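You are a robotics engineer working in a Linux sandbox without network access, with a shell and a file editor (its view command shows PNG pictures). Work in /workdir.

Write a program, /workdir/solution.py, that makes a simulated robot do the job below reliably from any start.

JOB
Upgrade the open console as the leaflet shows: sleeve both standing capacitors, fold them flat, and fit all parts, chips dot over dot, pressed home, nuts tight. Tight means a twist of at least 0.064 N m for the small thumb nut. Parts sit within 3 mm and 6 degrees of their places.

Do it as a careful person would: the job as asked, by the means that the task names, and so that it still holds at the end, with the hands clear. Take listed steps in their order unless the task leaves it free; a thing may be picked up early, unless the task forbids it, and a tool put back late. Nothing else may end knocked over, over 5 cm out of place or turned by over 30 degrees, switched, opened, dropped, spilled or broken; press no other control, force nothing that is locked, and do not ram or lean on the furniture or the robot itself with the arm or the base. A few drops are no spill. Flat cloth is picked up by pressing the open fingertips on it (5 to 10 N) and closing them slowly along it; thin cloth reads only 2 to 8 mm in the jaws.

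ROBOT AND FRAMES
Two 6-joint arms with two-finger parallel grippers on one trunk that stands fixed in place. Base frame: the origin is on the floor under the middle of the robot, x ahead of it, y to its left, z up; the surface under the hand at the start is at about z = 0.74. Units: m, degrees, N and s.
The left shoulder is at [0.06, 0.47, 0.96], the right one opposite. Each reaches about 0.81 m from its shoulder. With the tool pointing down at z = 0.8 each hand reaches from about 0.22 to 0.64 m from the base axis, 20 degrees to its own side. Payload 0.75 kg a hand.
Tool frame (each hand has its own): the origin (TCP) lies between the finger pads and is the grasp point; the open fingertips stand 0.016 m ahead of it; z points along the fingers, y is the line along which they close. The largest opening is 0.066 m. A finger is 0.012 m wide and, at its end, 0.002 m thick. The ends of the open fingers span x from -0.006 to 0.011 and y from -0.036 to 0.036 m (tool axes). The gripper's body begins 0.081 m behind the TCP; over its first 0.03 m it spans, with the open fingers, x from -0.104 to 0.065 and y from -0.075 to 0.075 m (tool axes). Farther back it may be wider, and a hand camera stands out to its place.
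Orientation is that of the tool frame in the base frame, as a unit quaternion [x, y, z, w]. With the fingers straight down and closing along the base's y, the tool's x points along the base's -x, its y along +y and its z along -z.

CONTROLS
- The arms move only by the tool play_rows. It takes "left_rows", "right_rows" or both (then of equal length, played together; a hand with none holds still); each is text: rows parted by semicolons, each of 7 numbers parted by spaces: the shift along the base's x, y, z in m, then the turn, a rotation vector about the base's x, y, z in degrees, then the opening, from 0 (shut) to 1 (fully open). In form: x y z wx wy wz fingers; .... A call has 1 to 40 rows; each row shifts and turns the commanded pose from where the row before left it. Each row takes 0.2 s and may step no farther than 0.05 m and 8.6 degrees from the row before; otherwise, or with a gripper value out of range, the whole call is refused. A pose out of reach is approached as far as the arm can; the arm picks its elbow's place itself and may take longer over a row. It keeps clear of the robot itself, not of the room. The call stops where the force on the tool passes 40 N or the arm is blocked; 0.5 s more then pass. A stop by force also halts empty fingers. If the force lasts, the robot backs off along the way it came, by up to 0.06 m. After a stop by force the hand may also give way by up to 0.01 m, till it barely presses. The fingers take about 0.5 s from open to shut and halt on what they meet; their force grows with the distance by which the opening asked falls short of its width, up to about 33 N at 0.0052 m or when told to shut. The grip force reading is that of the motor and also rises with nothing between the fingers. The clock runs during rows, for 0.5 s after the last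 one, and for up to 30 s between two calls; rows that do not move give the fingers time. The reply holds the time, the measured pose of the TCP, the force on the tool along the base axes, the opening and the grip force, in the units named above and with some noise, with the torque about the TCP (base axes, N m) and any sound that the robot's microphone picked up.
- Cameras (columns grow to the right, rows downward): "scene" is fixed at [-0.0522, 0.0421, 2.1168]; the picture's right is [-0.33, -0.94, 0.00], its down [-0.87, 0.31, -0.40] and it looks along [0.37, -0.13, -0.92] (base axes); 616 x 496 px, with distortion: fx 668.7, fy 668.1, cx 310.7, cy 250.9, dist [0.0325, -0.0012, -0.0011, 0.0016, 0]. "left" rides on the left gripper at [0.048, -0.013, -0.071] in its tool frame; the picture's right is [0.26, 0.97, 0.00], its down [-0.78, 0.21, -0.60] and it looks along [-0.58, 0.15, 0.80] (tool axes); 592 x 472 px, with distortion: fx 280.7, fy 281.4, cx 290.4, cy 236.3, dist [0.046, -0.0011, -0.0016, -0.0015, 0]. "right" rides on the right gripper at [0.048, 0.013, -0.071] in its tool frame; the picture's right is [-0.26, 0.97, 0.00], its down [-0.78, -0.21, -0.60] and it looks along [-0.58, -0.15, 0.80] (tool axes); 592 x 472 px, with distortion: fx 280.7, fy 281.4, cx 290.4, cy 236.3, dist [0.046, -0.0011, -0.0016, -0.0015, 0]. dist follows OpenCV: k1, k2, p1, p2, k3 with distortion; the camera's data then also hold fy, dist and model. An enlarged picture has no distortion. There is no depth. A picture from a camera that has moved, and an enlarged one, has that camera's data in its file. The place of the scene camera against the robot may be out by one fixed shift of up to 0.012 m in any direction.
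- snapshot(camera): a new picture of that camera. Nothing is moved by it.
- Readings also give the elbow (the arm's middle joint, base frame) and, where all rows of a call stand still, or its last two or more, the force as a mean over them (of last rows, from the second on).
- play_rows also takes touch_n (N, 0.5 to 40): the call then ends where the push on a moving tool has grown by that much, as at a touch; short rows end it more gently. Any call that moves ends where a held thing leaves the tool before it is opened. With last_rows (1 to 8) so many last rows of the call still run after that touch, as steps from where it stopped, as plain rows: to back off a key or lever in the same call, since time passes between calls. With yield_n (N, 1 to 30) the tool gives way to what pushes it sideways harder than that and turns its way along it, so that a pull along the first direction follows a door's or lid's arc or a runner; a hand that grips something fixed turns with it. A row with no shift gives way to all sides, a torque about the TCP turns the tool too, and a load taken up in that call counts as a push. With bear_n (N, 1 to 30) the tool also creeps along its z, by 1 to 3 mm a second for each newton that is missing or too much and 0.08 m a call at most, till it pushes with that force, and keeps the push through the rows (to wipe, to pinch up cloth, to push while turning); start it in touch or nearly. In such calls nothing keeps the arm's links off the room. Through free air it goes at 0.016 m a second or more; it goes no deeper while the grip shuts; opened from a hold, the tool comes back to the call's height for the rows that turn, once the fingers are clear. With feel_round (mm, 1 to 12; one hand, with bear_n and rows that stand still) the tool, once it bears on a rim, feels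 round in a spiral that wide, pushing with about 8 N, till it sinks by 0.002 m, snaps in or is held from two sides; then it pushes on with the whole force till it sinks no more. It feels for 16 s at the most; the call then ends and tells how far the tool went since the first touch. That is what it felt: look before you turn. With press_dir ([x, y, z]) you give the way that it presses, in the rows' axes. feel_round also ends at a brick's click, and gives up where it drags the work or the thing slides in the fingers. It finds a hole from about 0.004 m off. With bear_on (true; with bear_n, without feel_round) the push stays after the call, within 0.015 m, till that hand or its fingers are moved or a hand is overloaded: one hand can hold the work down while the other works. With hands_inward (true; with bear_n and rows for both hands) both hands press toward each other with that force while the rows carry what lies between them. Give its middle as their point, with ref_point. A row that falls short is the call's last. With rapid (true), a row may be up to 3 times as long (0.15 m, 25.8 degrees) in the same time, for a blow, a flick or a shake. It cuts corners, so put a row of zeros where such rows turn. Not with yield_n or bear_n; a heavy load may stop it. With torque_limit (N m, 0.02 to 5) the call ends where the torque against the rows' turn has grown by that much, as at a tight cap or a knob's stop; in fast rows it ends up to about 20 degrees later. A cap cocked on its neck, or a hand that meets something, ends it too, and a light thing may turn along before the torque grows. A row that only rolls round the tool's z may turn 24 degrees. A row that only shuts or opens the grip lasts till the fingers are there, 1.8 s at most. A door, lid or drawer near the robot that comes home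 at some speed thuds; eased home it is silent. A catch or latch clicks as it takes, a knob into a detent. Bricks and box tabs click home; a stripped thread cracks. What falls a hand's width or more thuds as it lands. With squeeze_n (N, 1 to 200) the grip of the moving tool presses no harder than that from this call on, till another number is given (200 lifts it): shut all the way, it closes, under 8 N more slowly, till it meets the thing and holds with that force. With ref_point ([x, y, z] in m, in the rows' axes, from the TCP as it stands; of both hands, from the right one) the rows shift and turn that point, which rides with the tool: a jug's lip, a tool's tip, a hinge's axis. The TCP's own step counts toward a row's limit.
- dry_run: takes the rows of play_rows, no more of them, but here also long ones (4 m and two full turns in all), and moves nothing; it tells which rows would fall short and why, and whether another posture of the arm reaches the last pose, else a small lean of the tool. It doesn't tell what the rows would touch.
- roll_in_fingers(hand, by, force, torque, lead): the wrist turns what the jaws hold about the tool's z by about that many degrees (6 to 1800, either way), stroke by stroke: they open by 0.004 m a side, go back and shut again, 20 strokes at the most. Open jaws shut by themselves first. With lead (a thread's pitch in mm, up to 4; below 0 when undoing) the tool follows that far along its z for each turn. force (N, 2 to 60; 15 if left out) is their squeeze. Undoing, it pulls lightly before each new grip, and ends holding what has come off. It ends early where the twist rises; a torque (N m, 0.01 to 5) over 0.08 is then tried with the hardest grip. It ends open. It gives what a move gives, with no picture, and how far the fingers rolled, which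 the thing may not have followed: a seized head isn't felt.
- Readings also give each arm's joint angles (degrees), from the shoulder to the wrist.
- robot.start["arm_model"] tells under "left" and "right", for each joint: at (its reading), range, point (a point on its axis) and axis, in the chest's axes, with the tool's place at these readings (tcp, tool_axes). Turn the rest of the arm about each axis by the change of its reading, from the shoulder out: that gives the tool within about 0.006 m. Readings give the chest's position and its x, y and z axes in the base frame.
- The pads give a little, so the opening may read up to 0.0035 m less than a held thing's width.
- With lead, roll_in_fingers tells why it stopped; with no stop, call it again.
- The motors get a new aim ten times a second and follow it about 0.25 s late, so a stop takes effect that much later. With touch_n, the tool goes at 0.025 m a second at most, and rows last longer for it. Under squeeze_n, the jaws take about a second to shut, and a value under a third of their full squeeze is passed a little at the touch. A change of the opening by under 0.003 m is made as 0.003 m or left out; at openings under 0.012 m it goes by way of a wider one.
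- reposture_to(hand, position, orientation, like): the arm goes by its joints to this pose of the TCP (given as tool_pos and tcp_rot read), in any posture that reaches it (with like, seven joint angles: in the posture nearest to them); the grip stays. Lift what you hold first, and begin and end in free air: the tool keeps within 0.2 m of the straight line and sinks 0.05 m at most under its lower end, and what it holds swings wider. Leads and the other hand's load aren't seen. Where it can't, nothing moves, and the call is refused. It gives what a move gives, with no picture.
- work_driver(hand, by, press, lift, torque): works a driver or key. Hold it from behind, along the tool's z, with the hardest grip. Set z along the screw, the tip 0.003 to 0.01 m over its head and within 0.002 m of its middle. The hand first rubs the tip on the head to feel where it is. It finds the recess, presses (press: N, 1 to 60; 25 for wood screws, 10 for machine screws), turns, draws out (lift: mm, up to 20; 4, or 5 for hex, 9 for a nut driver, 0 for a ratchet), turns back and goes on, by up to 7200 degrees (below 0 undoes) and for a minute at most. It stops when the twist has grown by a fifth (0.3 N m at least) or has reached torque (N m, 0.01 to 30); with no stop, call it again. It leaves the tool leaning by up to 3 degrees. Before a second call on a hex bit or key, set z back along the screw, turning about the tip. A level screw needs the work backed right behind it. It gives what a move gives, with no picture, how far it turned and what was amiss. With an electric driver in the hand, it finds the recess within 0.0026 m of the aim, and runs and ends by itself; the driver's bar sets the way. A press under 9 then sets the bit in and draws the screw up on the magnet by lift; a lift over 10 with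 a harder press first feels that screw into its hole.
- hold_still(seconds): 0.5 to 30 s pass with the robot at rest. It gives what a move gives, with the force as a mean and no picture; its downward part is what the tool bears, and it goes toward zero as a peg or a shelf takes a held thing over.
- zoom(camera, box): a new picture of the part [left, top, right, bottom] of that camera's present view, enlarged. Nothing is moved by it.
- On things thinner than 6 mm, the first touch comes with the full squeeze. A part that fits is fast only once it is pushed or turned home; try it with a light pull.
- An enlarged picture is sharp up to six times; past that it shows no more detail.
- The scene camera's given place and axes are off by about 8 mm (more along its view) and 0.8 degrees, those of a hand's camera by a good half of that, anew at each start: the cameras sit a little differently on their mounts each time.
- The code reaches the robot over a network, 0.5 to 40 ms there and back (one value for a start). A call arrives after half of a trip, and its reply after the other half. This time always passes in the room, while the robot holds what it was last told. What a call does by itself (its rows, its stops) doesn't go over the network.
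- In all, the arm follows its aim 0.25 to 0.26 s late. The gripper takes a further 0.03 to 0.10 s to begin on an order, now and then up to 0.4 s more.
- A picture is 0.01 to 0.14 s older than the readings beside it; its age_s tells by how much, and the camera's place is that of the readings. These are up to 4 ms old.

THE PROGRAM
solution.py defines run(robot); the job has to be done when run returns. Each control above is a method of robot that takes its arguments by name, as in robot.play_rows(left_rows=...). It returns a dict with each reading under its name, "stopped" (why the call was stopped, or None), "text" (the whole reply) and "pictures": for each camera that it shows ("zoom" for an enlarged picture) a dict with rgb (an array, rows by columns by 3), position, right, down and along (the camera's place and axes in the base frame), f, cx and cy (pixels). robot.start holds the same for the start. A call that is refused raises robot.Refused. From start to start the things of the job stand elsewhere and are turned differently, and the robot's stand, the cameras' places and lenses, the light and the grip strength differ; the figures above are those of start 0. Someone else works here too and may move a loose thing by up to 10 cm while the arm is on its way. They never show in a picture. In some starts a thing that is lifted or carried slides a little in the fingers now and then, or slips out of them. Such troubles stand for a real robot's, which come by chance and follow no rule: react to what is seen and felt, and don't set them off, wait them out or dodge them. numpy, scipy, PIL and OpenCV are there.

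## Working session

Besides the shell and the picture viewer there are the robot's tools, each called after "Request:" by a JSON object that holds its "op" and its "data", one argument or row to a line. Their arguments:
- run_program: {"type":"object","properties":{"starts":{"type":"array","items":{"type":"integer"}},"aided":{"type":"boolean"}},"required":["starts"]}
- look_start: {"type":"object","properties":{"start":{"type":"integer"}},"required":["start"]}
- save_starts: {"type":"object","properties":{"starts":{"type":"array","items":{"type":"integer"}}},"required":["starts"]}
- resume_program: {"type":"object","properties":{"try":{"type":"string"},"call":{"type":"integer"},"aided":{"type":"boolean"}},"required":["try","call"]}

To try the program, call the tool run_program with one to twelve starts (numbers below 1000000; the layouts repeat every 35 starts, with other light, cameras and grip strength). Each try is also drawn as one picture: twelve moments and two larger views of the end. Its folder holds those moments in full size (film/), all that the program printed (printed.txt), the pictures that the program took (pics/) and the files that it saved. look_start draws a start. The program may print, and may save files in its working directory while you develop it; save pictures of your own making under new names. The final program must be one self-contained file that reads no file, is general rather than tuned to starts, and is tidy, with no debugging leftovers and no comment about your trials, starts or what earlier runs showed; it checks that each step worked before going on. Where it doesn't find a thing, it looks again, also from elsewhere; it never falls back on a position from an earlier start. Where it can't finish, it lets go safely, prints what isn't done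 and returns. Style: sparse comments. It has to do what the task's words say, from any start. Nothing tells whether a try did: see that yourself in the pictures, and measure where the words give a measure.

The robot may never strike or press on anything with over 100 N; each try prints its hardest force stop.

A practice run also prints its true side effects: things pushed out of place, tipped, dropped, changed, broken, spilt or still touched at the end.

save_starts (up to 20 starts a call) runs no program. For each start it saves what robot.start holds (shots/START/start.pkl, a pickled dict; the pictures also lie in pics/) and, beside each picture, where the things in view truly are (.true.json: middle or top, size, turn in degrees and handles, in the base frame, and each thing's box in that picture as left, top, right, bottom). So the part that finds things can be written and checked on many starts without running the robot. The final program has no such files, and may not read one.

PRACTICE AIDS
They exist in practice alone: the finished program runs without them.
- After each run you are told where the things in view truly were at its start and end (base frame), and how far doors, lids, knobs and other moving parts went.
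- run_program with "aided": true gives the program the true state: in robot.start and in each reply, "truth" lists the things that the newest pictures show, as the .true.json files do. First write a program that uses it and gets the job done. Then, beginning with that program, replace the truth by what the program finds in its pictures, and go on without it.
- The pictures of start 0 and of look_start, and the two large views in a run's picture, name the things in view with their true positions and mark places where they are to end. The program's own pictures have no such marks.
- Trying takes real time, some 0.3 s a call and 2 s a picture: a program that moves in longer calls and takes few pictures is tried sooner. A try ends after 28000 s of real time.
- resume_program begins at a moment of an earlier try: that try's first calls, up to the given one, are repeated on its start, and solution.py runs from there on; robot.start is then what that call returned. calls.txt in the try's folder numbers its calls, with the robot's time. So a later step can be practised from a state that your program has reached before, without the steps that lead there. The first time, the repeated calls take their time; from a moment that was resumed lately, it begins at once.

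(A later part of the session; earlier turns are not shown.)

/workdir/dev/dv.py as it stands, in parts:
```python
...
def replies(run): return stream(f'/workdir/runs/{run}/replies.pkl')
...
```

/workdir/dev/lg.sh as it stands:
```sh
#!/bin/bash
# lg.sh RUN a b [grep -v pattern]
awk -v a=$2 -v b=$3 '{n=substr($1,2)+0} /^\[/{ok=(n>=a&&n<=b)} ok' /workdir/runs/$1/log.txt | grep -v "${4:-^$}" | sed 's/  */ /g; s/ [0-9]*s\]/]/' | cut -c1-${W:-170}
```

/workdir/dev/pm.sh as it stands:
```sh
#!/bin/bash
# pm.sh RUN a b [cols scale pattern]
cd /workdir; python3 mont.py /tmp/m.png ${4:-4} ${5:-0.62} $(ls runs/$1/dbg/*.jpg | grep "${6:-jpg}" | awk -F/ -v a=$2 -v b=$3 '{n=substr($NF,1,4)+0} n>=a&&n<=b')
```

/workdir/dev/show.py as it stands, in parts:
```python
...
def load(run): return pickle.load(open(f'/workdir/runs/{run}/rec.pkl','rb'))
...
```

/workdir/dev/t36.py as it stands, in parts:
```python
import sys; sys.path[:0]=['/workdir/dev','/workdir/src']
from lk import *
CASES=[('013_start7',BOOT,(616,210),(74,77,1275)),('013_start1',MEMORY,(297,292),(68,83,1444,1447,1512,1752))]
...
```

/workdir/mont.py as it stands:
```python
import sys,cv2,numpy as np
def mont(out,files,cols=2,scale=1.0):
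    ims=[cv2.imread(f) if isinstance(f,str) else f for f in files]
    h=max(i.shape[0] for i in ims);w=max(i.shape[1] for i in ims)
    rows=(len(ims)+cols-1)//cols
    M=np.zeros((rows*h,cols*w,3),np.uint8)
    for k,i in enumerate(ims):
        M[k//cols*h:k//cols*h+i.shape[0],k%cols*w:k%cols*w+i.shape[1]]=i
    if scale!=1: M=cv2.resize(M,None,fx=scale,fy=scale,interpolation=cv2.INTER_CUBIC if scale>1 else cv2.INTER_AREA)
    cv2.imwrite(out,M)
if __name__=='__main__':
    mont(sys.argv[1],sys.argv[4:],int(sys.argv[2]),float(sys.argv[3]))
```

View /tmp/m.png

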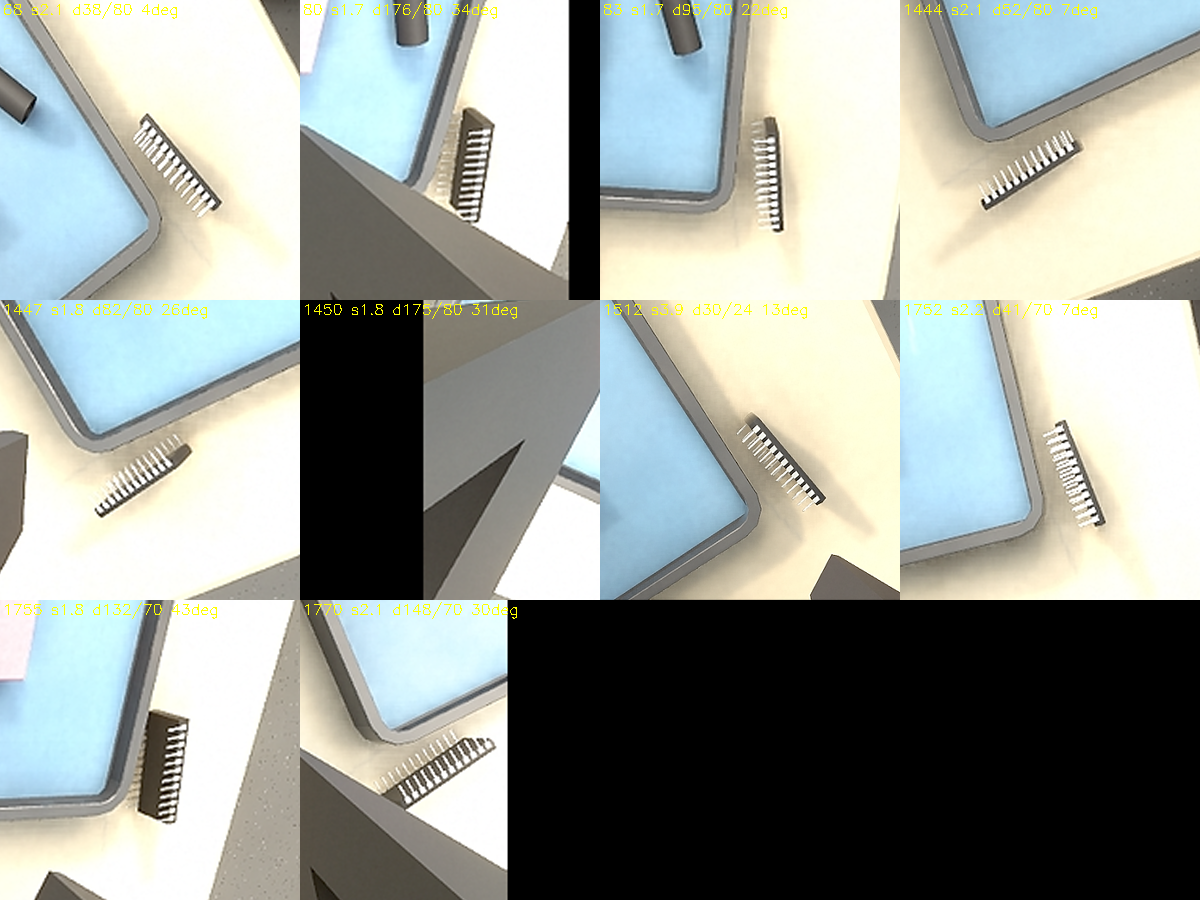

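```bash
cd /workdir && sed -i 's/^from lk import \*/from lk import *\nfrom j_job import */' dev/t36.py && python3 dev/t36.py; cat src/b_shape.py | sed -n 130,364p
```

```text
013_start7 74 true boot chi [618 208 748] up0.08 w122 l0.90 score 0.80 seen 162 weigh boot chi [618 208 748] up0.08 w5 l0.04 area 135 w7 boot chi [625 203 748] up0.08 w0 l0.00
   guesses ['boot chi [617 209 759] up0.00 w52 l52.21 6', 'boot chi [615 210 759] up0.00 w43 l43.07 175', 'boot chi [629 203 759] up0.00 w21 l21.01 177']
   parts []
013_start7 77 true boot chi [618 208 748] up0.01 w215 l1.47 score 0.88 seen 161 weigh boot chi [618 208 748] up0.01 w67 l0.46 area 146 w7 boot chi [615 208 748] up0.01 w69 l0.30
   guesses ['boot chi [610 207 759] up0.00 w113 l112.92 8', 'boot chi [622 222 759] up0.00 w38 l38.43 76', 'boot chi [615 206 759] up0.00 w115 l115.49 180', 'boot chi [609 207 755] up-1.00 w227 l226.86 91', 'boot chi [619 194 755] up-1.00 w109 l108.54 104', 'boot chi [623 214 755] up-1.00 w90 l89.66 112']
   parts ['boot chi [601 189 753] up0.11 w41 l0.11', 'boot chi [600 212 758] up0.47 w88 l0.44', 'boot chi [604 206 759] up-0.03 w66 l0.18', 'boot chi [614 209 744] up-1.00 w172 l0.33', 'boot chi [612 209 752] up-0.87 w133 l0.35', 'boot chi [614 209 744] up-1.00 w172 l0.33', 'boot chi [612 209 752] up-0.87 w133 l0.35', 'boot chi [623 200 744] up-1.00 w65 l0.26', 'boot chi [623 200 744] up-1.00 w65 l0.26', 'boot chi [626 209 744] up-1.00 w56 l0.25', 'boot chi [626 209 744] up-1.00 w56 l0.25', 'boot chi [608 214 753] up-0.87 w108 l0.23']
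013_start7 1275 true boot chi [623 204 748] up0.00 w27 l0.17 score 0.78 seen 152 weigh boot chi [623 204 748] up0.00 w-75 l-0.48 area 159 w7 boot chi [630 205 748] up0.00 w0 l0.00
   guesses ['boot chi [617 198 759] up0.00 w46 l46.27 172', 'boot chi [619 198 759] up0.00 w27 l26.90 180']
   parts ['boot chi [618 205 748] up-0.00 w47 l0.30']
013_start1 68 true memory c [295 293 748] up0.00 w-71 l-0.36 score 0.54 seen 160 weigh memory c [295 293 748] up0.00 w-88 l-0.44 area 198 w7 memory c [293 302 748] up0.00 w25 l0.13
   guesses ['memory c [289 300 759] up0.00 w41 l40.57 177', 'memory c [294 300 759] up0.00 w57 l57.31 179']
   parts ['memory c [325 251 753] up-0.01 w52 l0.26', 'memory c [330 250 753] up-0.02 w42 l0.20', 'memory c [328 257 753] up-0.00 w34 l0.17', 'memory c [323 256 753] up0.01 w47 l0.24']
013_start1 83 true memory c [287 299 748] up0.01 w186 l0.88 score 0.81 seen 136 weigh memory c [287 299 748] up0.01 w84 l0.40 area 211 w7 memory c [285 299 748] up0.01 w50 l0.24
   guesses ['memory c [296 292 755] up1.00 w57 l57.39 89', 'memory c [288 299 759] up0.00 w56 l55.60 4', 'memory c [292 300 759] up0.00 w67 l67.14 179']
   parts ['memory c [322 253 753] up0.06 w41 l0.23', 'memory c [287 299 748] up0.01 w194 l0.92', 'memory c [291 300 748] up-0.01 w157 l0.77', 'memory c [326 255 753] up-0.06 w42 l0.23', 'memory c [291 300 748] up-0.00 w149 l0.73', 'memory c [287 299 748] up-0.01 w165 l0.82']
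013_start1 1444 true memory c [296 292 748] up-0.03 w11 l0.06 score 0.51 seen 158 weigh memory c [296 292 748] up-0.03 w8 l0.04 area 182 w7 memory c [294 300 748] up-0.03 w58 l0.32
   guesses ['memory c [300 292 755] up1.00 w263 l262.73 178', 'memory c [298 306 755] up1.00 w108 l108.48 178', 'memory c [304 285 759] up0.00 w136 l136.25 177', 'memory c [302 300 759] up0.00 w101 l100.55 177', 'memory c [307 299 759] up0.00 w102 l101.86 180', 'memory c [294 305 759] up0.00 w72 l72.24 180', 'memory c [301 289 755] up-1.00 w117 l116.67 178']
   parts ['memory c [309 294 756] up0.02 w39 l0.18', 'memory c [290 299 748] up0.02 w134 l0.75', 'memory c [295 300 748] up-0.02 w163 l0.89', 'memory c [295 299 748] up-0.03 w147 l0.79']
013_start1 1447 true memory c [292 299 748] up-0.01 w185 l0.87 score 0.84 seen 144 weigh memory c [292 299 748] up-0.01 w68 l0.32 area 214 w7 memory c [291 300 748] up-0.01 w46 l0.22
   guesses ['memory c [304 300 759] up0.00 w68 l68.09 165', 'memory c [292 300 759] up0.00 w41 l41.42 180']
   parts ['memory c [304 244 756] up0.04 w32 l0.13', 'memory c [308 245 753] up-0.04 w33 l0.14', 'memory c [303 254 756] up0.04 w49 l0.20', 'memory c [308 262 753] up-0.04 w79 l0.34', 'memory c [303 273 753] up0.04 w46 l0.19', 'memory c [307 274 753] up-0.04 w54 l0.22', 'memory c [307 283 753] up-0.04 w41 l0.18', 'memory c [308 266 753] up-0.04 w78 l0.33', 'memory c [304 266 759] up0.03 w65 l0.27', 'memory c [308 253 753] up-0.04 w48 l0.21', 'memory c [304 257 759] up0.03 w59 l0.24', 'memory c [307 276 753] up-0.04 w48 l0.20', 'memory c [288 298 748] up0.01 w185 l0.85']
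013_start1 1512 true memory c [292 300 748] up0.00 w167 l0.95 score 0.72 seen 146 weigh memory c [292 300 748] up0.00 w89 l0.51 area 176 w7 memory c [291 303 748] up0.00 w104 l0.59
   guesses ['memory c [294 300 755] up1.00 w135 l134.79 178', 'memory c [288 300 759] up0.00 w86 l86.27 172', 'memory c [298 288 759] up0.00 w67 l66.51 176', 'memory c [301 306 759] up0.00 w59 l58.95 128', 'memory c [292 301 759] up0.00 w93 l93.29 180', 'memory c [302 291 759] up0.00 w60 l59.68 180', 'memory c [306 305 759] up0.00 w37 l37.24 180']
   parts ['memory c [288 300 748] up0.01 w115 l0.65', 'memory c [292 300 748] up0.00 w166 l0.95', 'memory c [291 305 748] up0.01 w60 l0.36']
013_start1 1752 true memory c [288 295 748] up-0.00 w26 l0.15 score 0.57 seen 146 weigh memory c [288 295 748] up-0.00 w1 l0.00 area 170 w7 memory c [286 301 748] up-0.00 w92 l0.54
   guesses ['memory c [292 301 759] up0.00 w50 l49.58 180', 'memory c [297 284 759] up0.00 w24 l23.52 180']
   parts ['memory c [292 301 748] up0.00 w113 l0.68', 'memory c [287 301 748] up0.00 w86 l0.52']
                t = np.clip(-np.sum(o * d, 1) / np.sum(d * d, 1), enter[hit], leave[hit])
                hit[hit] = norm(o + t[:, None] * d) < (p.hi - p.lo)[across[0]] / 2 + grow
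            hidden |= hit
        return hidden

    def edges(self, eye, keep=None):
        """Seen edge points: place, direction, way out of the piece, tone, weight, size and piece."""
        ray = unit(eye - self.point)
        a, b = np.sum(ray * self.face_a, 1), np.sum(ray * self.face_b, 1)
        flat = self.flat[self.owner]
        seen = np.where(flat, a > 0.2, np.maximum(a, b) > 0.02)
        crease = ~flat & (np.minimum(a, b) > 0.02)
        out = np.where((flat | (a > b))[:, None], self.face_b, self.face_a)
        parts = [(self.point[seen], self.along[seen], out[seen], crease[seen], self.owner[seen])]
        for k, p in enumerate(self.pieces):
            if p.round and not p.flat and p.weight:
                axis, middle = np.eye(3)[p.axis], p.middle
                length, radius = (p.hi - p.lo) @ axis, (p.hi - p.lo)[p.axis - 1] / 2
                to_eye = (eye - middle) * (1 - axis)
                c = radius / (norm(to_eye) + 1e-9)
                if c < 0.9:
                    n = max(1, int(length / self.step))
                    run = ((np.arange(n) + 0.5) / n - 0.5)[:, None] * length * axis + middle
                    for side in (-1, 1):
                        o = c * unit(to_eye) + side * np.sqrt(1 - c * c) * np.cross(axis, unit(to_eye))
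                        parts.append((run + radius * o, np.tile(axis, (n, 1)), np.tile(o, (n, 1)),
                                      np.zeros(n, bool), np.full(n, k)))
        P, along, out, crease, owner = (np.concatenate(c) for c in zip(*parts))
        use = np.arange(len(P)) if keep is None else np.flatnonzero(keep(P))
        use = use[~self.hides(eye, P[use])]
        crease, owner = crease[use], owner[use]
        return (P[use], along[use], out[use], np.where(crease, 0, self.tone[owner]),
                self.weight[owner] * np.where(crease, 0.35, 1), self.size[owner], owner)


class View:
    """A picture without distortion, with the camera's pose and a mask of what is in the way."""

    def __init__(self, picture, camera):
        self.rgb = np.asarray(picture['rgb'])
        self.f, self.middle = picture['f'], np.array([picture['cx'], picture['cy']])
        self.camera = camera
        self.blocked = np.zeros(self.rgb.shape[:2], np.uint8)
        self._soft = {}

    def soft(self, sigma):
        sigma = 2 ** (round(2 * np.log2(max(sigma, 0.7))) / 2)
        if sigma not in self._soft:
            self._soft[sigma] = cv2.GaussianBlur(self.rgb.astype(np.float32), (0, 0), sigma)
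        return self._soft[sigma]

    def shrunk(self, share):
        rgb = cv2.resize(self.rgb, None, fx=share, fy=share, interpolation=cv2.INTER_AREA)
        cx, cy = (self.middle + 0.5) * share - 0.5
        small = View({'rgb': rgb, 'f': self.f * share, 'cx': cx, 'cy': cy}, self.camera)
        small.blocked = cv2.resize(self.blocked, rgb.shape[1::-1], interpolation=cv2.INTER_NEAREST)
        return small

    def pixel(self, c):
        return c[..., :2] / np.maximum(c[..., 2:], 1.0) * self.f + self.middle

    def project(self, P):
        return self.pixel(apply(inv(self.camera), P))

    def rays(self, u):
        flat = (np.asarray(u, float) - self.middle) / self.f
        return np.concatenate([flat, np.ones_like(flat[..., :1])], -1) @ self.camera[:3, :3].T

    def on_level(self, u, z):
        d, eye = self.rays(u), self.camera[:3, 3]
        return eye + d * (z - eye[2]) / np.minimum(d[..., 2:], -0.05)

    def fill(self, canvas, M, points, value, corner=(0, 0)):
        """Paints the outline of a convex body onto a canvas that starts at the given pixel."""
        c = (apply(M, points) - self.camera[:3, 3]) @ self.camera[:3, :3]
        if c[:, 2].min() < 10:
            a, b = c[c[:, 2] >= 10][:, None], c[c[:, 2] < 10]
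            c = np.r_[a[:, 0], (a + (b - a) * (a[..., 2:] - 10) / (a - b)[..., 2:]).reshape(-1, 3)]
        if len(c):
            u = np.round(8 * (self.pixel(c) - corner)).astype(np.int32)
            cv2.fillConvexPoly(canvas, cv2.convexHull(u), value, cv2.LINE_8, 3)

    def free(self, u, border=3):
        h, w = self.blocked.shape
        x, y = u[..., 0], u[..., 1]
        inside = (x > border) & (x < w - 1 - border) & (y > border) & (y < h - 1 - border)
        return inside & (self.blocked[np.clip(y, 0, h - 1).astype(int), np.clip(x, 0, w - 1).astype(int)] == 0)


def sample(image, u):
    u = u.astype(np.float32)
    return cv2.remap(image, u[..., 0], u[..., 1], cv2.INTER_LINEAR, borderMode=cv2.BORDER_REPLICATE)


def project_edges(view, local, P, along, out):
    """Pixels of edge points and their outward normals in the picture; local is the shape's pose in the camera."""
    c = apply(local, P)
    u = view.pixel(c)
    t = unit(view.pixel(c + 0.1 * along @ local[:3, :3].T) - u)
    n = np.c_[t[:, 1], -t[:, 0]]
    n *= np.where(np.sum((view.pixel(c + 0.1 * out @ local[:3, :3].T) - u) * n, 1) < 0, -1, 1)[:, None]
    return c, u, n


def find_steps(view, u, n, tone, stride, reach=6):
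    """Offsets along n, in pixels, and strengths of the three clearest steps in colour near each point."""
    d = np.arange(-reach - 2, reach + 3) * stride
    line = u[:, None] + d[None, :, None] * n[:, None]
    aside = 1.3 * stride * np.c_[n[:, 1], -n[:, 0]][:, None]
    image = view.soft(0.7 * stride)
    v = (sample(image, line) + sample(image, line + aside) + sample(image, line - aside)) / 3
    g = v[:, :-2] - v[:, 2:]
    size = np.sqrt(np.mean(g * g, 2))
    mean = (v[:, :-2] + v[:, 2:]) / 2
    contrast = np.sqrt(np.mean((g / (0.7 * mean + 0.3 * mean.mean(2, keepdims=True) + 14)) ** 2, 2))[:, 1:-1]
    contrast *= np.where(g[:, 1:-1].sum(2) * tone[:, None] < 0, 0.2, 1)
    a, b, c = size[:, :-2], size[:, 1:-1], size[:, 2:]
    strength = np.where((b >= a) & (b > c), contrast ** 2 / (contrast ** 2 + 0.09 ** 2), 0)
    offset = d[2:-2] + stride * 0.5 * (a - c) / np.minimum(a - 2 * b + c, -1e-6)
    rank = np.argsort(-strength * (1 + contrast), 1)[:, :3]
    return np.take_along_axis(offset, rank, 1), np.take_along_axis(strength, rank, 1)


class Fit:
    def __init__(self, M, score=0.0, seen=0.0, info=None):
        self.pose, self.score, self.seen = M, score, seen
        self.info = np.zeros((6, 6)) if info is None else info


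def stiffness(mm, degrees):
    """Information matrix of a pose that is known to so many mm and degrees."""
    return np.diag(1 / np.r_[np.broadcast_to(mm, 3), np.broadcast_to(degrees, 3) * DEG] ** 2)


def fit_edges(shape, view, M, reach, prior=None, anchor=None, finest=1.0, screens=()):
    """Moves the pose M until the shape's edges lie on the picture's, searching within reach pixels at first.

    prior (in the shape's axes) holds the pose near anchor. screens are (shape, pose) that may hide it.
    """
    anchor = M if anchor is None else anchor
    prior = stiffness(30, 30) if prior is None else prior
    to_camera = inv(view.camera)
    strides = [max(reach / 6, finest)]
    while strides[-1] > finest:
        strides.append(max(strides[-1] / 1.8, finest))
    result = Fit(M)
    for stride in [strides[0]] + strides + [finest]:
        local = to_camera @ M
        P, along, out, tone, weight, size, owner = shape.edges(
            inv(local)[:3, 3], lambda P: view.free(view.pixel(apply(local, P))))
        c, u, n = project_edges(view, local, P, along, out)
        use = size * view.f / c[:, 2] > (2.5 * stride if stride > finest else 1.0)
        for other, place in screens:
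            use &= ~other.hides(apply(inv(place), view.camera[:3, 3]), apply(inv(place) @ M, P), 0.5)
        if use.sum() < 8:
            return Fit(M)
        P, tone, weight, c, u, n, owner = (v[use] for v in (P, tone, weight, c, u, n, owner))
        offset, strength = find_steps(view, u, n, tone, stride)
        pull = np.c_[n, -np.sum(n * c[:, :2], 1) / c[:, 2]] * view.f / c[:, 2:] @ local[:3, :3]
        J = np.c_[pull, np.cross(P, pull)]
        off_anchor, x = untwist(inv(anchor) @ M), np.zeros(6)
        for sigma in np.array([3.5, 2.5, 1.7, 1.2, 0.9]) * stride:
            w = strength * np.exp(-0.5 * ((offset - (J @ x)[:, None]) / sigma) ** 2)
            total = w.sum(1) + 1e-9
            trust = weight * total / (total + 0.15) / (3 * stride) ** 2
            info = J.T * trust @ J
            x = np.linalg.solve(info + prior, J.T @ (trust * np.sum(w * offset, 1) / total) - prior @ off_anchor)
        M = M @ twist(x)
        support = np.max(strength * np.exp(-0.5 * ((offset - (J @ x)[:, None]) / (1.2 * stride)) ** 2), 1)
        result = Fit(M, weight @ support / weight.sum(), weight.sum(), info)
    return result


class Matcher:
    """Slides outlines over a coarse map of a picture's steps in colour."""

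    WAYS = 16

    def __init__(self, view, stride, pad=60):
        self.view, self.stride = view, max(stride, 1.0)
        h, w = view.blocked.shape
        grid = np.stack(np.meshgrid(np.arange(w / self.stride), np.arange(h / self.stride)), -1) * self.stride
        image = sample(view.soft(0.6 * self.stride), grid)
        mean = cv2.blur(image, (3, 3))
        scale = 0.7 * mean + 0.3 * mean.mean(2, keepdims=True) + 14
        gx, gy = (cv2.Sobel(image, cv2.CV_32F, *d, ksize=3, scale=0.25) / scale for d in ((1, 0), (0, 1)))
        xx, xy, yy = np.mean(gx * gx, 2), np.mean(gx * gy, 2), np.mean(gy * gy, 2)
        free, total, (dx, dy) = view.free(grid), xx + yy + 1e-9, (gx.sum(2), gy.sum(2))
        self.pad, (h, w) = pad, free.shape
        self.maps = np.full((3, self.WAYS, h + 2 * pad, w + 2 * pad), 51, np.uint8)
        inner = self.maps[..., pad:pad + h, pad:pad + w]
        for k in range(self.WAYS // 2):
            c, s = float(np.cos(2 * np.pi * k / self.WAYS)), float(np.sin(2 * np.pi * k / self.WAYS))
            square = c * c * xx + 2 * c * s * xy + s * s * yy
            step = np.where(free, square / (square + 0.1 ** 2) * np.square(square / total), 0.25)
            weak, falls = np.where(free, 0.2 * step, step), c * dx + s * dy < 0
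            for tone, seen in enumerate((np.where(falls, weak, step), step, np.where(falls, step, weak))):
                inner[tone, k] = inner[2 - tone, k + self.WAYS // 2] = np.uint8(255 * seen + 0.5)

    def way(self, n):
        return np.round(np.arctan2(n[..., 1], n[..., 0]) / (2 * np.pi) * self.WAYS).astype(int) % self.WAYS

    def support(self, u, n, tone):
        at = np.clip(np.round(u / self.stride).astype(int) + self.pad, 0, np.array(self.maps.shape[:1:-1]) - 1)
        return self.maps[tone + 1, self.way(n), at[..., 1], at[..., 0]] / 255

    def match(self, shape, M, radius, level=True):
        """The best place for the shape within radius of M, and its score; level keeps its height."""
        view = self.view
        local = inv(view.camera) @ M
        P, along, out, tone, weight, size, _ = shape.edges(inv(local)[:3, 3])
        c, u, n = project_edges(view, local, P, along, out)
        middle = apply(M, (shape.lo + shape.hi) / 2)
        depth = max(apply(inv(view.camera), middle)[2], 10)
        use = size * view.f / depth > 1.5 * self.stride
        r = int(np.clip(radius * view.f / depth / self.stride, 1, self.pad // 2 - 1))
        if use.sum() < 6:
            return 0.0, M
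        h, w = self.maps.shape[2:]
        at = np.clip(np.round(u[use] / self.stride).astype(int) + self.pad, r, [w - 1 - r, h - 1 - r])
        first = (((tone[use] + 1) * self.WAYS + self.way(n[use])) * h + at[:, 1]) * w + at[:, 0]
        dy, dx = np.mgrid[-r:r + 1, -r:r + 1].reshape(2, -1)
        score = weight[use] @ self.maps.ravel()[first[:, None] + dy * w + dx] / (255 * weight[use].sum())
        k = np.argmax(score * (1 - 0.1 * (dx * dx + dy * dy) / r ** 2))
        u = view.project(middle) + self.stride * np.array([dx[k], dy[k]])
        there = view.on_level(u, middle[2]) if level else view.camera[:3, 3] + depth * view.rays(u)
        return score[k], shift(there - middle) @ M


def track(shape, view, M, radius, prior, turns=(0,), screens=(), level=True, grain=0.8):
    """Finds a shape that lies within radius of M, turned about the vertical by about one of the given angles."""
    middle = apply(M, (shape.lo + shape.hi) / 2)
    matcher = Matcher(view, max(grain, radius / 25) * view.f / max(apply(inv(view.camera), middle)[2], 50))
    found = [matcher.match(shape, shift(middle) @ pose(rot(EZ, t * DEG)) @ shift(-middle) @ M, radius, level) for t in turns]
    return fit_edges(shape, view, max(found, key=lambda f: f[0])[1], 2.5 * matcher.stride, prior, screens=screens)
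```

View /tmp/m.png

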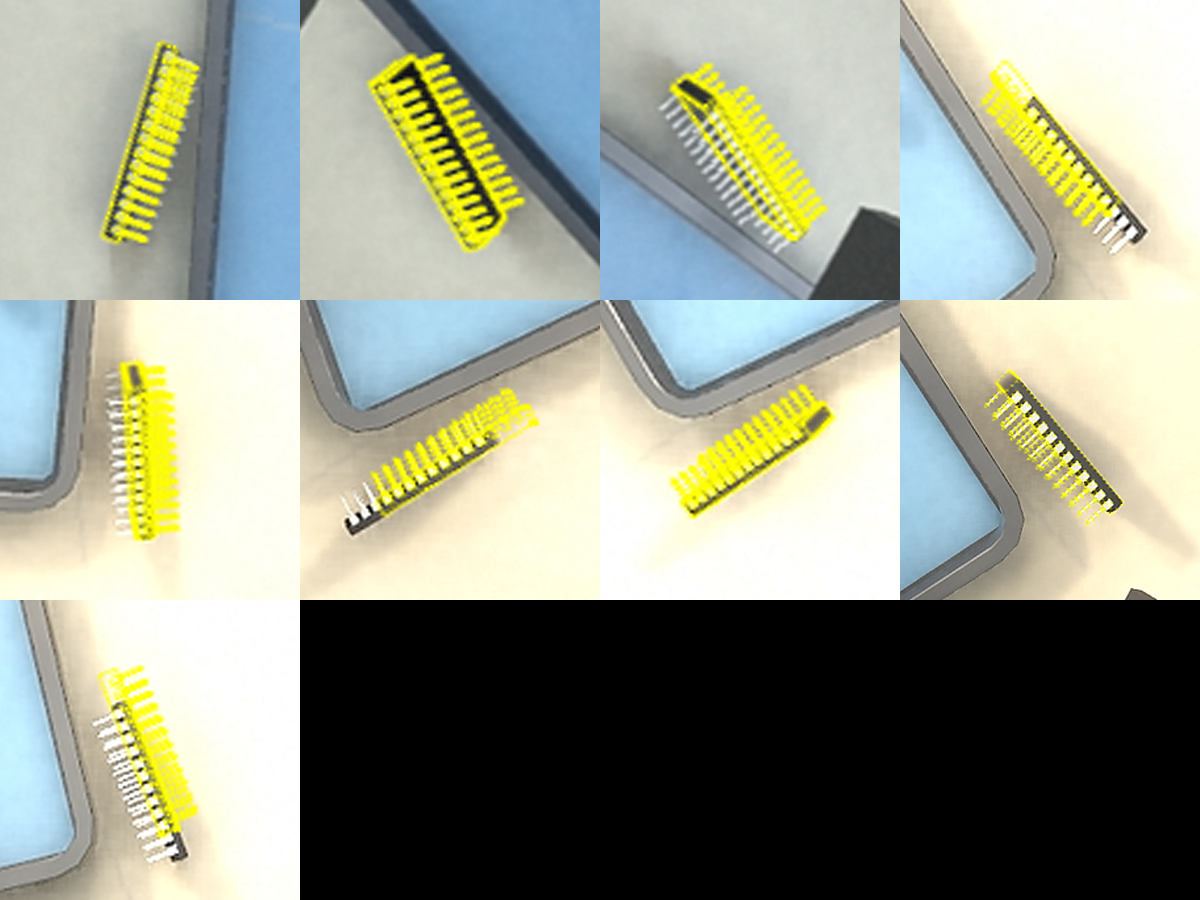

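```bash
cd /workdir && for x in "013_start5 261 320" "013_start15 470 520" "013_start6 880 892" "013_start7 505 515" "013_start1 1440 1560"; do set -- $x; echo "== $x"; W=330 dev/lg.sh $1 $2 $3 "descend\|feel\|console\|refit\|at grasp\|held"; done
```

```text
== 013_start5 261 320
[261] fold [0.55 0.28 0.19 0.25 0.29 0.23] [-0.58 -0.09 1.04 -0. 0. 0. ]
[261] plan boot chip left stage 3.99 0.12 0.26 0.1 tip [0. 0.5 6.3] z [ 0. 1. -0.] y [-1. -0. -0.]
[264] confirm boot chip 0.81 [-0.3 -0.51 0.01 0.37 -0.1 0.23] own 380.28 1.1 [('boot chip', 381), ('memory chip', 122), ('memory chip', 308), ('memory chip', 246)] False
[271] gripped 36.5 37.16 14.3
[284] study boot chip [385.35 202.34 745. ] boot chip [385.63 202.24 752.8 ] up 0.00 worth 194 like 0.91 False;
[284] plan boot chip left stage 2.36 1.0 0.31 1.05 tip [0. 0. 6.3] z [ 0. -0.71 -0.71] y [-1. -0. -0.]
[287] confirm boot chip 0.57 [ 0.13 0.17 1. -1.45 -0.85 0.88] own 1.53 0.0 [('boot chip', 121), ('boot chip', 121), ('boot chip', 125), ('memory chip', 55)] True
[287] TROUBLE the boot chip does not lie as it seemed to
[290] study boot chip [385.63 202.24 745. ] boot chip [385.43 202.01 752.6 ] up -0.02 worth 272 like 1.00 False;
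[290] plan boot chip left stage 2.41 1.05 0.31 1.05 tip [0. 0. 6.3] z [ 0. -0.71 -0.71] y [-1. -0. -0.]
[293] confirm boot chip 0.59 [ 0.08 0.46 0.38 1.53 0.4 -1.14] own -22.61 -0.04 [('boot chip', 101)] True
[293] TROUBLE the boot chip does not lie as it seemed to
[296] study boot chip [385.43 202.01 745. ] boot chip [385.73 202.33 752.58] up 0.01 worth 351 like 0.98 False;
[296] plan boot chip left stage 4.67 1.02 0.36 1.01 tip [0. 0.57 6.87] z [ 0. -0.71 -0.71] y [1. 0. 0.]
[299] confirm boot chip 0.59 [ 0.36 0.42 0.06 1.56 -0.13 0.1 ] own 140.24 0.46 [('boot chip', 97), ('boot chip', 227), ('memory chip', 130), ('memory chip', 125), ('memory chip', 122)] True
[306] gripped 36.5 37.16 14.3
[319] study boot chip [347.81 93.2 745. ] boot chip [347.35 92.33 748.76] up 1.00 worth 1016 like 1.45 True;
[319] plan boot chip right final 1.16 0.45 0.3 0.41 tip [ 0. -0.17 5.68] z [ 0. -0.26 -0.97] y [1. 0. 0.]
== 013_start15 470 520
[472] study memory chip [390.32 202.84 745. ] memory chip [390.17 202.24 752.92] up -0.01 worth 217 like 1.06 False;
[472] plan memory chip left stage 2.34 1.0 0.28 1.07 tip [0. 0.56 5.74] z [ 0. 0.71 -0.71] y [1. 0. 0.]
[475] confirm memory chip 0.59 [0.32 0.03 0.59 1.65 1.23 0.34] own 182.52 0.32 [('memory chip', 107), ('memory chip', 402), ('memory chip', 372), ('memory chip', 314), ('memory chip', 373)] True
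[475] TROUBLE the memory chip does not lie as it seemed to
[478] study memory chip [390.17 202.24 745. ] memory chip [390.26 202.56 752.95] up -0.00 worth 259 like 1.02 False;
[478] plan memory chip left stage 2.31 0.97 0.28 1.07 tip [0. 0.56 5.74] z [ 0. 0.71 -0.71] y [1. 0. 0.]
[481] confirm memory chip 0.57 [0.52 0.18 1.08 1.54 0.81 0.46] own 174.97 0.3 [('memory chip', 189), ('memory chip', 209), ('memory chip', 361), ('memory chip', 371)] True
[488] gripped 31.6 32.08 13.9
[499] TROUBLE stopped in row 2 (left hand): the force on the tool passed its limit at 40 N (the readings are from after the stop); the commanded pose is now the measured one
[519] study memory chip [390.36 200.65 745. ] memory chip [390.17 199.75 753.05] up 0.00 worth 178 like 0.96 False;
[519] plan memory chip left stage 2.26 0.97 0.28 1.01 tip [ 0. -0.56 5.74] z [ 0. -0.71 -0.71] y [1. 0. 0.]
== 013_start6 880 892
[882] study graphics chip [ 370.66 -279.98 745. ] graphics chip [ 370.82 -280.07 753.46] up -0.00 worth 231 like 0.78 False;
[882] plan graphics chip right stage 2.47 1.13 0.28 1.07 tip [ 0. -0.56 5.74] z [ 0. -0.71 -0.71] y [-1. -0. -0.]
[885] confirm graphics chip 0.56 [-0.22 -0.19 0.23 -0.78 1.8 -0.67] own 178.26 0.2 [('sleeve', 121), ('sleeve', 57), ('sleeve', 124), ('graphics chip', 392), ('graphics chip', 448), ('graphics chip', 542), ('graphics chip', 141), ('graphics chip', 141), ('heat sink', 122)] True
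[885] TROUBLE the graphics chip does not lie as it seemed to
[890] study graphics chip [ 370.82 -280.07 745. ] graphics chip [ 370.59 -280.25 753.02] up 0.01 worth 371 like 0.85 False;
[890] plan graphics chip right stage 2.39 1.05 0.28 1.07 tip [0. 0.56 5.74] z [ 0. 0.71 -0.71] y [-1. -0. -0.]
[890] tight travel 40.0 [62.01 17.81]
== 013_start7 505 515
[507] study memory chip [353.22 87.74 745. ] memory chip [352.17 87.61 753.01] up 0.03 worth 120 like 0.71 False;
[507] plan memory chip left stage 2.17 0.89 0.28 1.01 tip [ 0. -0.56 5.74] z [ 0. -0.71 -0.71] y [1. 0. 0.]
[510] confirm memory chip 0.63 [ 0.72 -0.45 -0.42 1.67 -0.37 0.08] own 192.03 0.64 [('memory chip', 150), ('memory chip', 348), ('memory chip', 150)] True
[510] TROUBLE the memory chip does not lie as it seemed to
[513] study memory chip [352.17 87.61 745. ] memory chip [353.06 87.47 752.85] up -0.01 worth 173 like 0.74 False;
[513] plan memory chip left stage 2.32 1.03 0.28 1.01 tip [ 0. -0.56 5.74] z [ 0. -0.71 -0.71] y [1. 0. 0.]
== 013_start1 1440 1560
[1444] tight travel 40.0 [187.43 199.61]
[1512] study memory chip [307.58 264.12 745. ]
[1516] study memory chip [ 313.35 -359.97 745. ] memory chip [ 311.87 -389.87 752.76] up 0.11 worth 37 like 0.13 False;
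[1519] study memory chip [ 311.87 -389.87 745. ] memory chip [ 309.33 -384.03 759.6 ] up 0.05 worth 46 like 0.22 False;
[1522] study memory chip [ 309.33 -384.03 745. ]
[1526] study memory chip [593.09 281.81 745. ] memory chip [603.43 267.48 747.97] up 0.08 worth 91 like 0.38 False;
[1526] plan memory chip left stage 4.69 0.43 0.6 0.18 tip [0. 4.03 7.38] z [ 0. -0.97 -0.26] y [-1. -0. -0.]
[1529] confirm memory chip 0.22 [ 1.02 0.2 2.88 4.67 -0.7 1.04] own -74.76 -0.19 [] True
[1529] TROUBLE the memory chip does not lie as it seemed to
[1532] study memory chip [603.43 267.48 745. ]
[1532] look round memory chip [603.43 267.48 747.97]
[1541] study memory chip [611.15 146.56 745. ]
[1544] study memory chip [595.76 265.46 745. ] memory chip [603.74 266.93 747.88] up -0.00 worth 45 like 0.27 False;
[1547] study memory chip [603.74 266.93 745. ]
[1547] plan memory chip left stage 6.25 0.41 2.07 0.3 tip [ 0.79 -1.92 4. ] z [-0.38 0.92 0. ] y [0. 0. 1.]
[1551] confirm memory chip 0.4 [-2.56 0.09 -3.33 2.15 -0.68 0.01] own -36.87 -0.51 [] False
[1551] TROUBLE the memory chip does not lie as it seemed to
[1556] study memory chip [617.16 165.82 745. ] memory chip [617.99 165.38 747.99] up 0.00 worth 47 like 0.44 False;
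[1556] plan memory chip left stage 6.49 0.47 2.1 0.44 tip [ 1.94 -3.36 4. ] z [-0.5 0.87 0. ] y [0. 0. 1.]
[1559] confirm memory chip 0.4 [ 0.84 -1.28 -1.91 -4.11 0.03 -0.45] own 4.11 0.04 [] False
[1559] TROUBLE the memory chip does not lie as it seemed to
```

```bash
cd /workdir && python3 mont.py /tmp/m.png 4 0.62 runs/013_start5/dbg/028[47]* runs/013_start5/dbg/029[39]* runs/013_start15/dbg/047[25]* runs/013_start15/dbg/048[14]* runs/013_start6/dbg/088[25]* runs/013_start7/dbg/05{07,10}*; W=200 dev/lg.sh 013_start15 484 520 "console"
```

```text
[484] refit memory chip 0.58 [-0.36 -0.36 -0.56 -0.28 0.44 -0.02]
[485] descend 12.52 [-0.4 -0.07 -1.55]
[486] descend 3 [-0.61 0.76 -1.06]
[487] descend 0 [-0.05 -0.8 0.84]
[487] at grasp 3.81 [-0.05 -0.8 0.84]
[488] gripped 31.6 32.08 13.9
[492] held 0.52 132.01 [-0.43 0.14 1.08 -0.14 -6.79 0.09] 31.6
[493] descend 10 [ 2.7 -5.12 13.8 ]
[494] descend 10 [ 1.81 -4.83 15.1 ]
[495] descend 10 [ 0.74 -4.1 16.58]
[496] descend 3 [ 1.05 -4.32 23.28]
[497] descend 3 [ 2.09 -5.24 24.09]
[498] descend 3 [ 2.12 -5.31 24.06]
[499] TROUBLE stopped in row 2 (left hand): the force on the tool passed its limit at 40 N (the readings are from after the stop); the commanded pose is now the measured one
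[510] held 0.52 132.36 [-0.5 0.14 0.71 -0.17 -4.4 0.04] 31.6
[511] descend 10 [-0.23 -2.37 -1.88]
[512] descend 3 [-0.24 -1.06 0.93]
[513] descend -1.5 [ 0.35 -1.34 2.03]
[519] study memory chip [390.36 200.65 745. ] memory chip [390.17 199.75 753.05] up 0.00 worth 178 like 0.96 False;
[519] plan memory chip left stage 2.26 0.97 0.28 1.01 tip [ 0. -0.56 5.74] z [ 0. -0.71 -0.71] y [1. 0. 0.]
```

View /tmp/m.png

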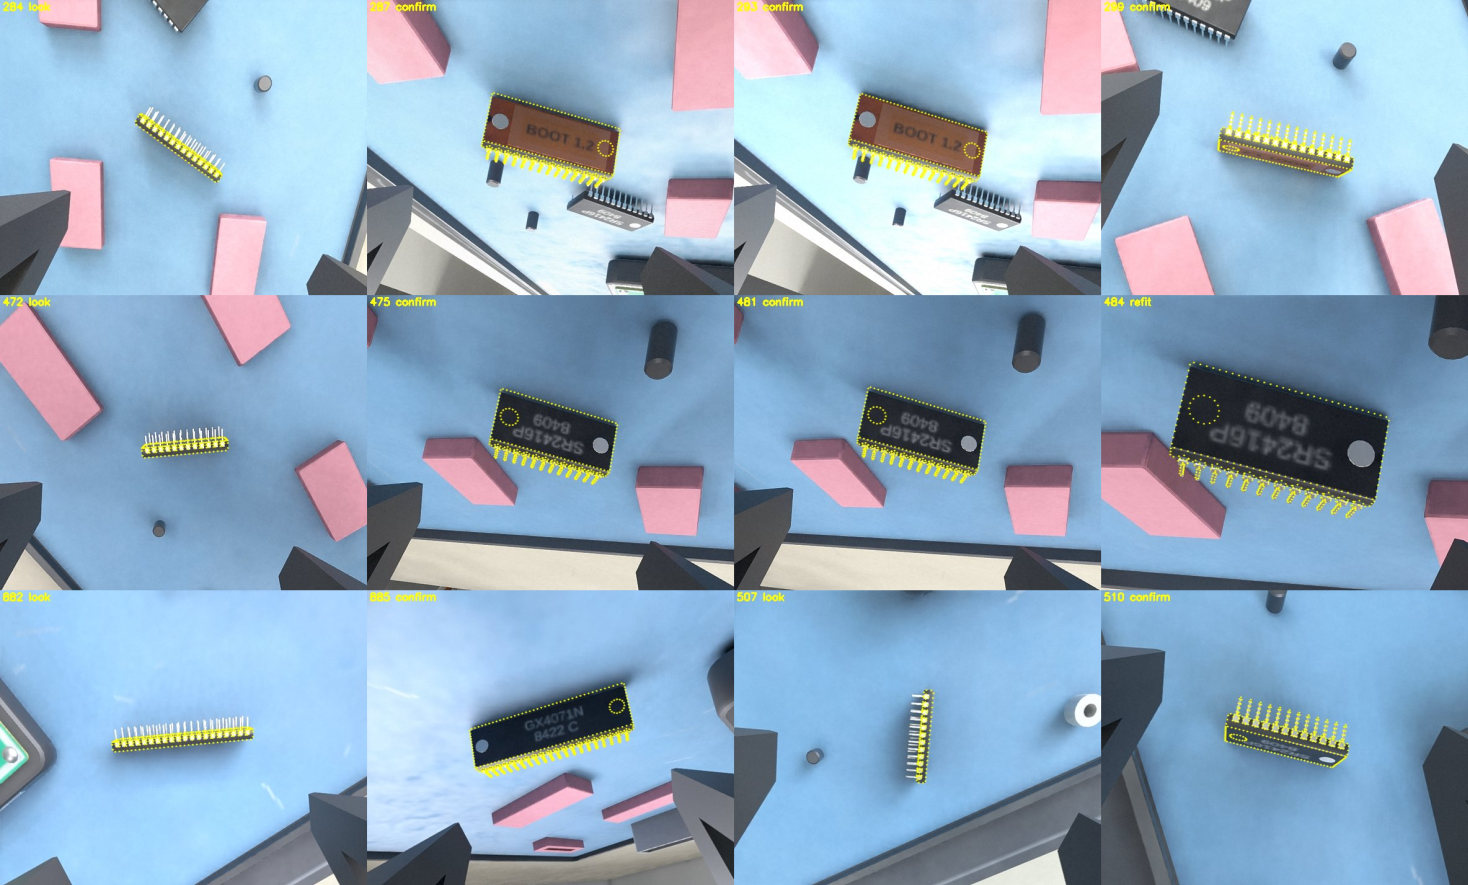

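```bash
cd /workdir && cat dev/tr.py; python3 dev/tr.py 013_start15 489 502; python3 - <<'EOF'
import pickle
f=open('/workdir/runs/013_start15/replies.pkl','rb')
while True:
    try: n,name,kw,d=pickle.load(f)
    except EOFError: break
    if n in(490,493,496,499): print(n,name,d['text'][:900]);print()
EOF
ls runs/013_start15/film; dev/pm.sh 013_start15 490 520
```

```text
from dv import *
import re
run,a,b=sys.argv[1],int(sys.argv[2]),int(sys.argv[3])
for n,name,kw,r in replies(run):
    if a<=n<=b and name!='zoom':
        h='left' if ('left_rows' in kw or kw.get('hand')=='left') else 'right' if ('right_rows' in kw or kw.get('hand')=='right') else h
        rows=np.array([[float(x) for x in s.split()] for s in kw.get(h+'_rows','0 0 0 0 0 0 -1').split(';')])
        print(n,name[:4],h[0],len(rows),rows[:,:3].sum(0)*1000,round(rows[-1,6]*66,1),'->',apply(toolof(r,h),[3.4,0,16]),'gap',round(r[h+'_finger_gap']*1000,1),r[h+'_gripper_force'],r[h+'_force'],r['stopped'] or '',re.findall(r'^heard: (.*)',r['text'],re.M) or '')
489 play l 4 [ 0.66 -1.51 41.61] 0.0 -> [394.46 197.39 783.42] gap 31.6 14.2 [5.8, -9.2, -5.4]  
490 play l 31 [ -45.   -108.75  -24.29] 0.0 -> [354.24  93.62 775.96] gap 31.6 14.5 [-4.9, 12.1, 3.9]  
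491 hold l 1 [0. 0. 0.] -66.0 -> [354.34  93.28 775.92] gap 31.6 14.4 [-4.5, 11.9, 4.4]  
493 play l 3 [ -0.8   -1.72 -11.45] 0.0 -> [356.77  86.89 781.17] gap 31.6 14.8 [-5.6, 18.5, 18.3]  
494 play l 2 [-1.85  3.52 -0.29] 0.0 -> [355.7   87.12 782.64] gap 31.6 14.8 [-4.6, 11.8, 17.0]  
495 play l 2 [-0.76  2.23 -0.26] 0.0 -> [354.66  87.91 784.15] gap 31.6 14.3 [-4.3, 10.6, 17.9]  
496 play l 2 [  0.22   1.23 -10.25] 0.0 -> [355.02  87.68 783.85] gap 31.6 13.5 [-4.2, 8.7, 26.6]  
497 play l 2 [-0.01  1.42 -0.66] 0.0 -> [355.9   86.72 784.71] gap 31.6 13.8 [-8.5, 19.1, 25.8]  
498 play l 2 [ 0.09  0.94 -1.4 ] 0.0 -> [355.95  86.64 784.59] gap 31.6 14.2 [-2.0, 1.4, 24.8]  
499 play l 2 [ 0.04  1.17 -8.18] 0.0 -> [356.26  86.1  784.13] gap 31.6 14.2 [4.9, -13.3, 0.9] stopped in row 2 (left hand): the force on the tool passed its limit at 40 N (the readings are from after the stop); the commanded pose is now the measured one 
500 play l 2 [0. 0. 0.] 0.0 -> [356.26  86.1  784.23] gap 31.6 14.0 [3.7, -9.2, 1.2]  
501 play l 5 [-0.43  0.15 45.18] 0.0 -> [355.52  87.15 817.19] gap 31.6 14.0 [7.3, -17.6, -5.8]  
502 repo l 1 [0. 0. 0.] -66.0 -> [355.12  86.94 816.85] gap 31.6 14.8 [3.2, -6.7, -3.0]  
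490 play_rows t: 842.3
left_tool_pos: [0.3468, 0.0816, 0.7842]
left_tcp_rot: [0.801, 0.441, 0.352, -0.2]
left_force: [-4.9, 12.1, 3.9]
left_mean force: [-4.71, 12.91, 3.73]
left_ft_torque: [0.22, 0.0, 0.15]
left_finger_gap: 0.0316
left_gripper_force: 14.5
left_joint angles: [67.9, 60.0, 0.0, 57.7, -36.8, 94.3, -46.5]
left_elbow: [0.1691, 0.202, 1.0581]
right_tool_pos: [0.2871, -0.4583, 1.0119]
right_tcp_rot: [-0.042, 0.998, -0.043, 0.014]
right_force: [-0.5, 0.0, 0.3]
right_mean force: [0.57, 0.02, 0.13]
right_ft_torque: [-0.02, 0.01, 0.02]
right_finger_gap: 0.0474
right_gripper_force: 0.1
right_joint angles: [7.4, -25.2, 0.0, 124.0, -5.2, 80.1, 3.3]
right_elbow: [-0.0132, -0.4791, 1.257]
left joints allow a turn about the tool's z of: [120.0, -220.0]
chest position: [-0.0, -0.0, 0.9601]
chest axes: [[1.0, 0.0, 0.0], [0.0, 1.0, 0.0], [0.0, 0.0, 1.0]]

493 play_rows t: 844.8
left_tool_pos: [0.3488, 0.0744, 0.7881]
left_tcp_rot: [0.783, 0.433, 0.392, -0.212]
left_force: [-5.6, 18.5, 18.3]
left_ft_torque: [-2.19, 1.21, -0.71]
left_finger_gap: 0.0316
left_gripper_force: 14.8
left_joint angles: [69.1, 64.3, 0.0, 51.1, -40.8, 99.9, -47.1]
left_elbow: [0.1659, 0.193, 1.0373]
right_tool_pos: [0.2871, -0.4583, 1.0119]
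right_tcp_rot: [-0.042, 0.998, -0.043, 0.014]
right_force: [-0.2, 0.5, 0.1]
right_ft_torque: [0.02, 0.0, 0.05]
right_finger_gap: 0.0474
right_gripper_force: 0.0
right_joint angles: [7.4, -25.2, 0.0, 124.0, -5.2, 80.1, 3.3]
right_elbow: [-0.0132, -0.4791, 1.257]
left joints allow a turn about the tool's z of: [120.0, -220.0]
chest position: [-0.0002, 0.0001, 0.9601]
chest axes: [[1.0, 0.0, 0.0002], [0.0, 1.0, -0.0001], [-0.0002, 0.0001, 1.0]]

496 play_rows t: 847.6
left_tool_pos: [0.3471, 0.075, 0.7905]
left_tcp_rot: [0.777, 0.436, 0.399, -0.217]
left_force: [-4.2, 8.7, 26.6]
left_ft_torque: [-2.65, 1.7, -0.22]
left_finger_gap: 0.0316
left_gripper_force: 13.5
left_joint angles: [69.3, 64.7, 0.0, 50.2, -41.1, 101.3, -46.7]
left_elbow: [0.165, 0.1922, 1.0341]
right_tool_pos: [0.2871, -0.4583, 1.0119]
right_tcp_rot: [-0.042, 0.998, -0.043, 0.014]
right_force: [0.8, -0.1, 0.0]
right_ft_torque: [-0.01, -0.01, -0.01]
right_finger_gap: 0.0474
right_gripper_force: 0.0
right_joint angles: [7.4, -25.2, 0.0, 124.0, -5.2, 80.1, 3.3]
right_elbow: [-0.0132, -0.4791, 1.257]
left joints allow a turn about the tool's z of: [120.0, -220.0]
chest position: [-0.0002, 0.0001, 0.9601]
chest axes: [[1.0, 0.0, 0.0002], [0.0, 1.0, -0.0001], [-0.0002, 0.0001, 1.0]]

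499 play_rows t: 850.5
left_tool_pos: [0.3484, 0.0734, 0.7908]
left_tcp_rot: [0.78, 0.431, 0.395, -0.223]
left_force: [4.9, -13.3, 0.9]
left_ft_torque: [-0.61, 0.4, -0.13]
left_finger_gap: 0.0316
left_gripper_force: 14.2
left_joint angles: [69.1, 65.5, 0.0, 48.6, -41.1, 102.1, -48.4]
left_elbow: [0.166, 0.1921, 1.0298]
right_tool_pos: [0.2871, -0.4583, 1.0119]
right_tcp_rot: [-0.042, 0.998, -0.043, 0.014]
right_force: [-0.1, 0.3, -0.1]
right_ft_torque: [0.01, 0.0, -0.01]
right_finger_gap: 0.0474
right_gripper_force: 0.0
right_joint angles: [7.4, -25.2, 0.0, 124.0, -5.2, 80.1, 3.3]
right_elbow: [-0.0132, -0.4791, 1.257]
left joints allow a turn about the tool's z of: [120.0, -220.0]
chest position: [-0.0001, -0.0, 0.9601]
chest axes: [[1.0, 0.0, 0.0001], [0.0, 1.0, 0.0], [-0.0001, 0.0, 1.0]]
stops so far: 1, the hardest at 40 N
stopped in row 2 (left hand): the force on the tool passed its limit at 40 

00_0s.png
01_63s.png
02_131s.png
03_243s.png
04_413s.png
05_663s.png
06_1025s.png
07_1270s.png
08_1569s.png
09_1934s.png
10_2379s.png
11_2927s.png
```

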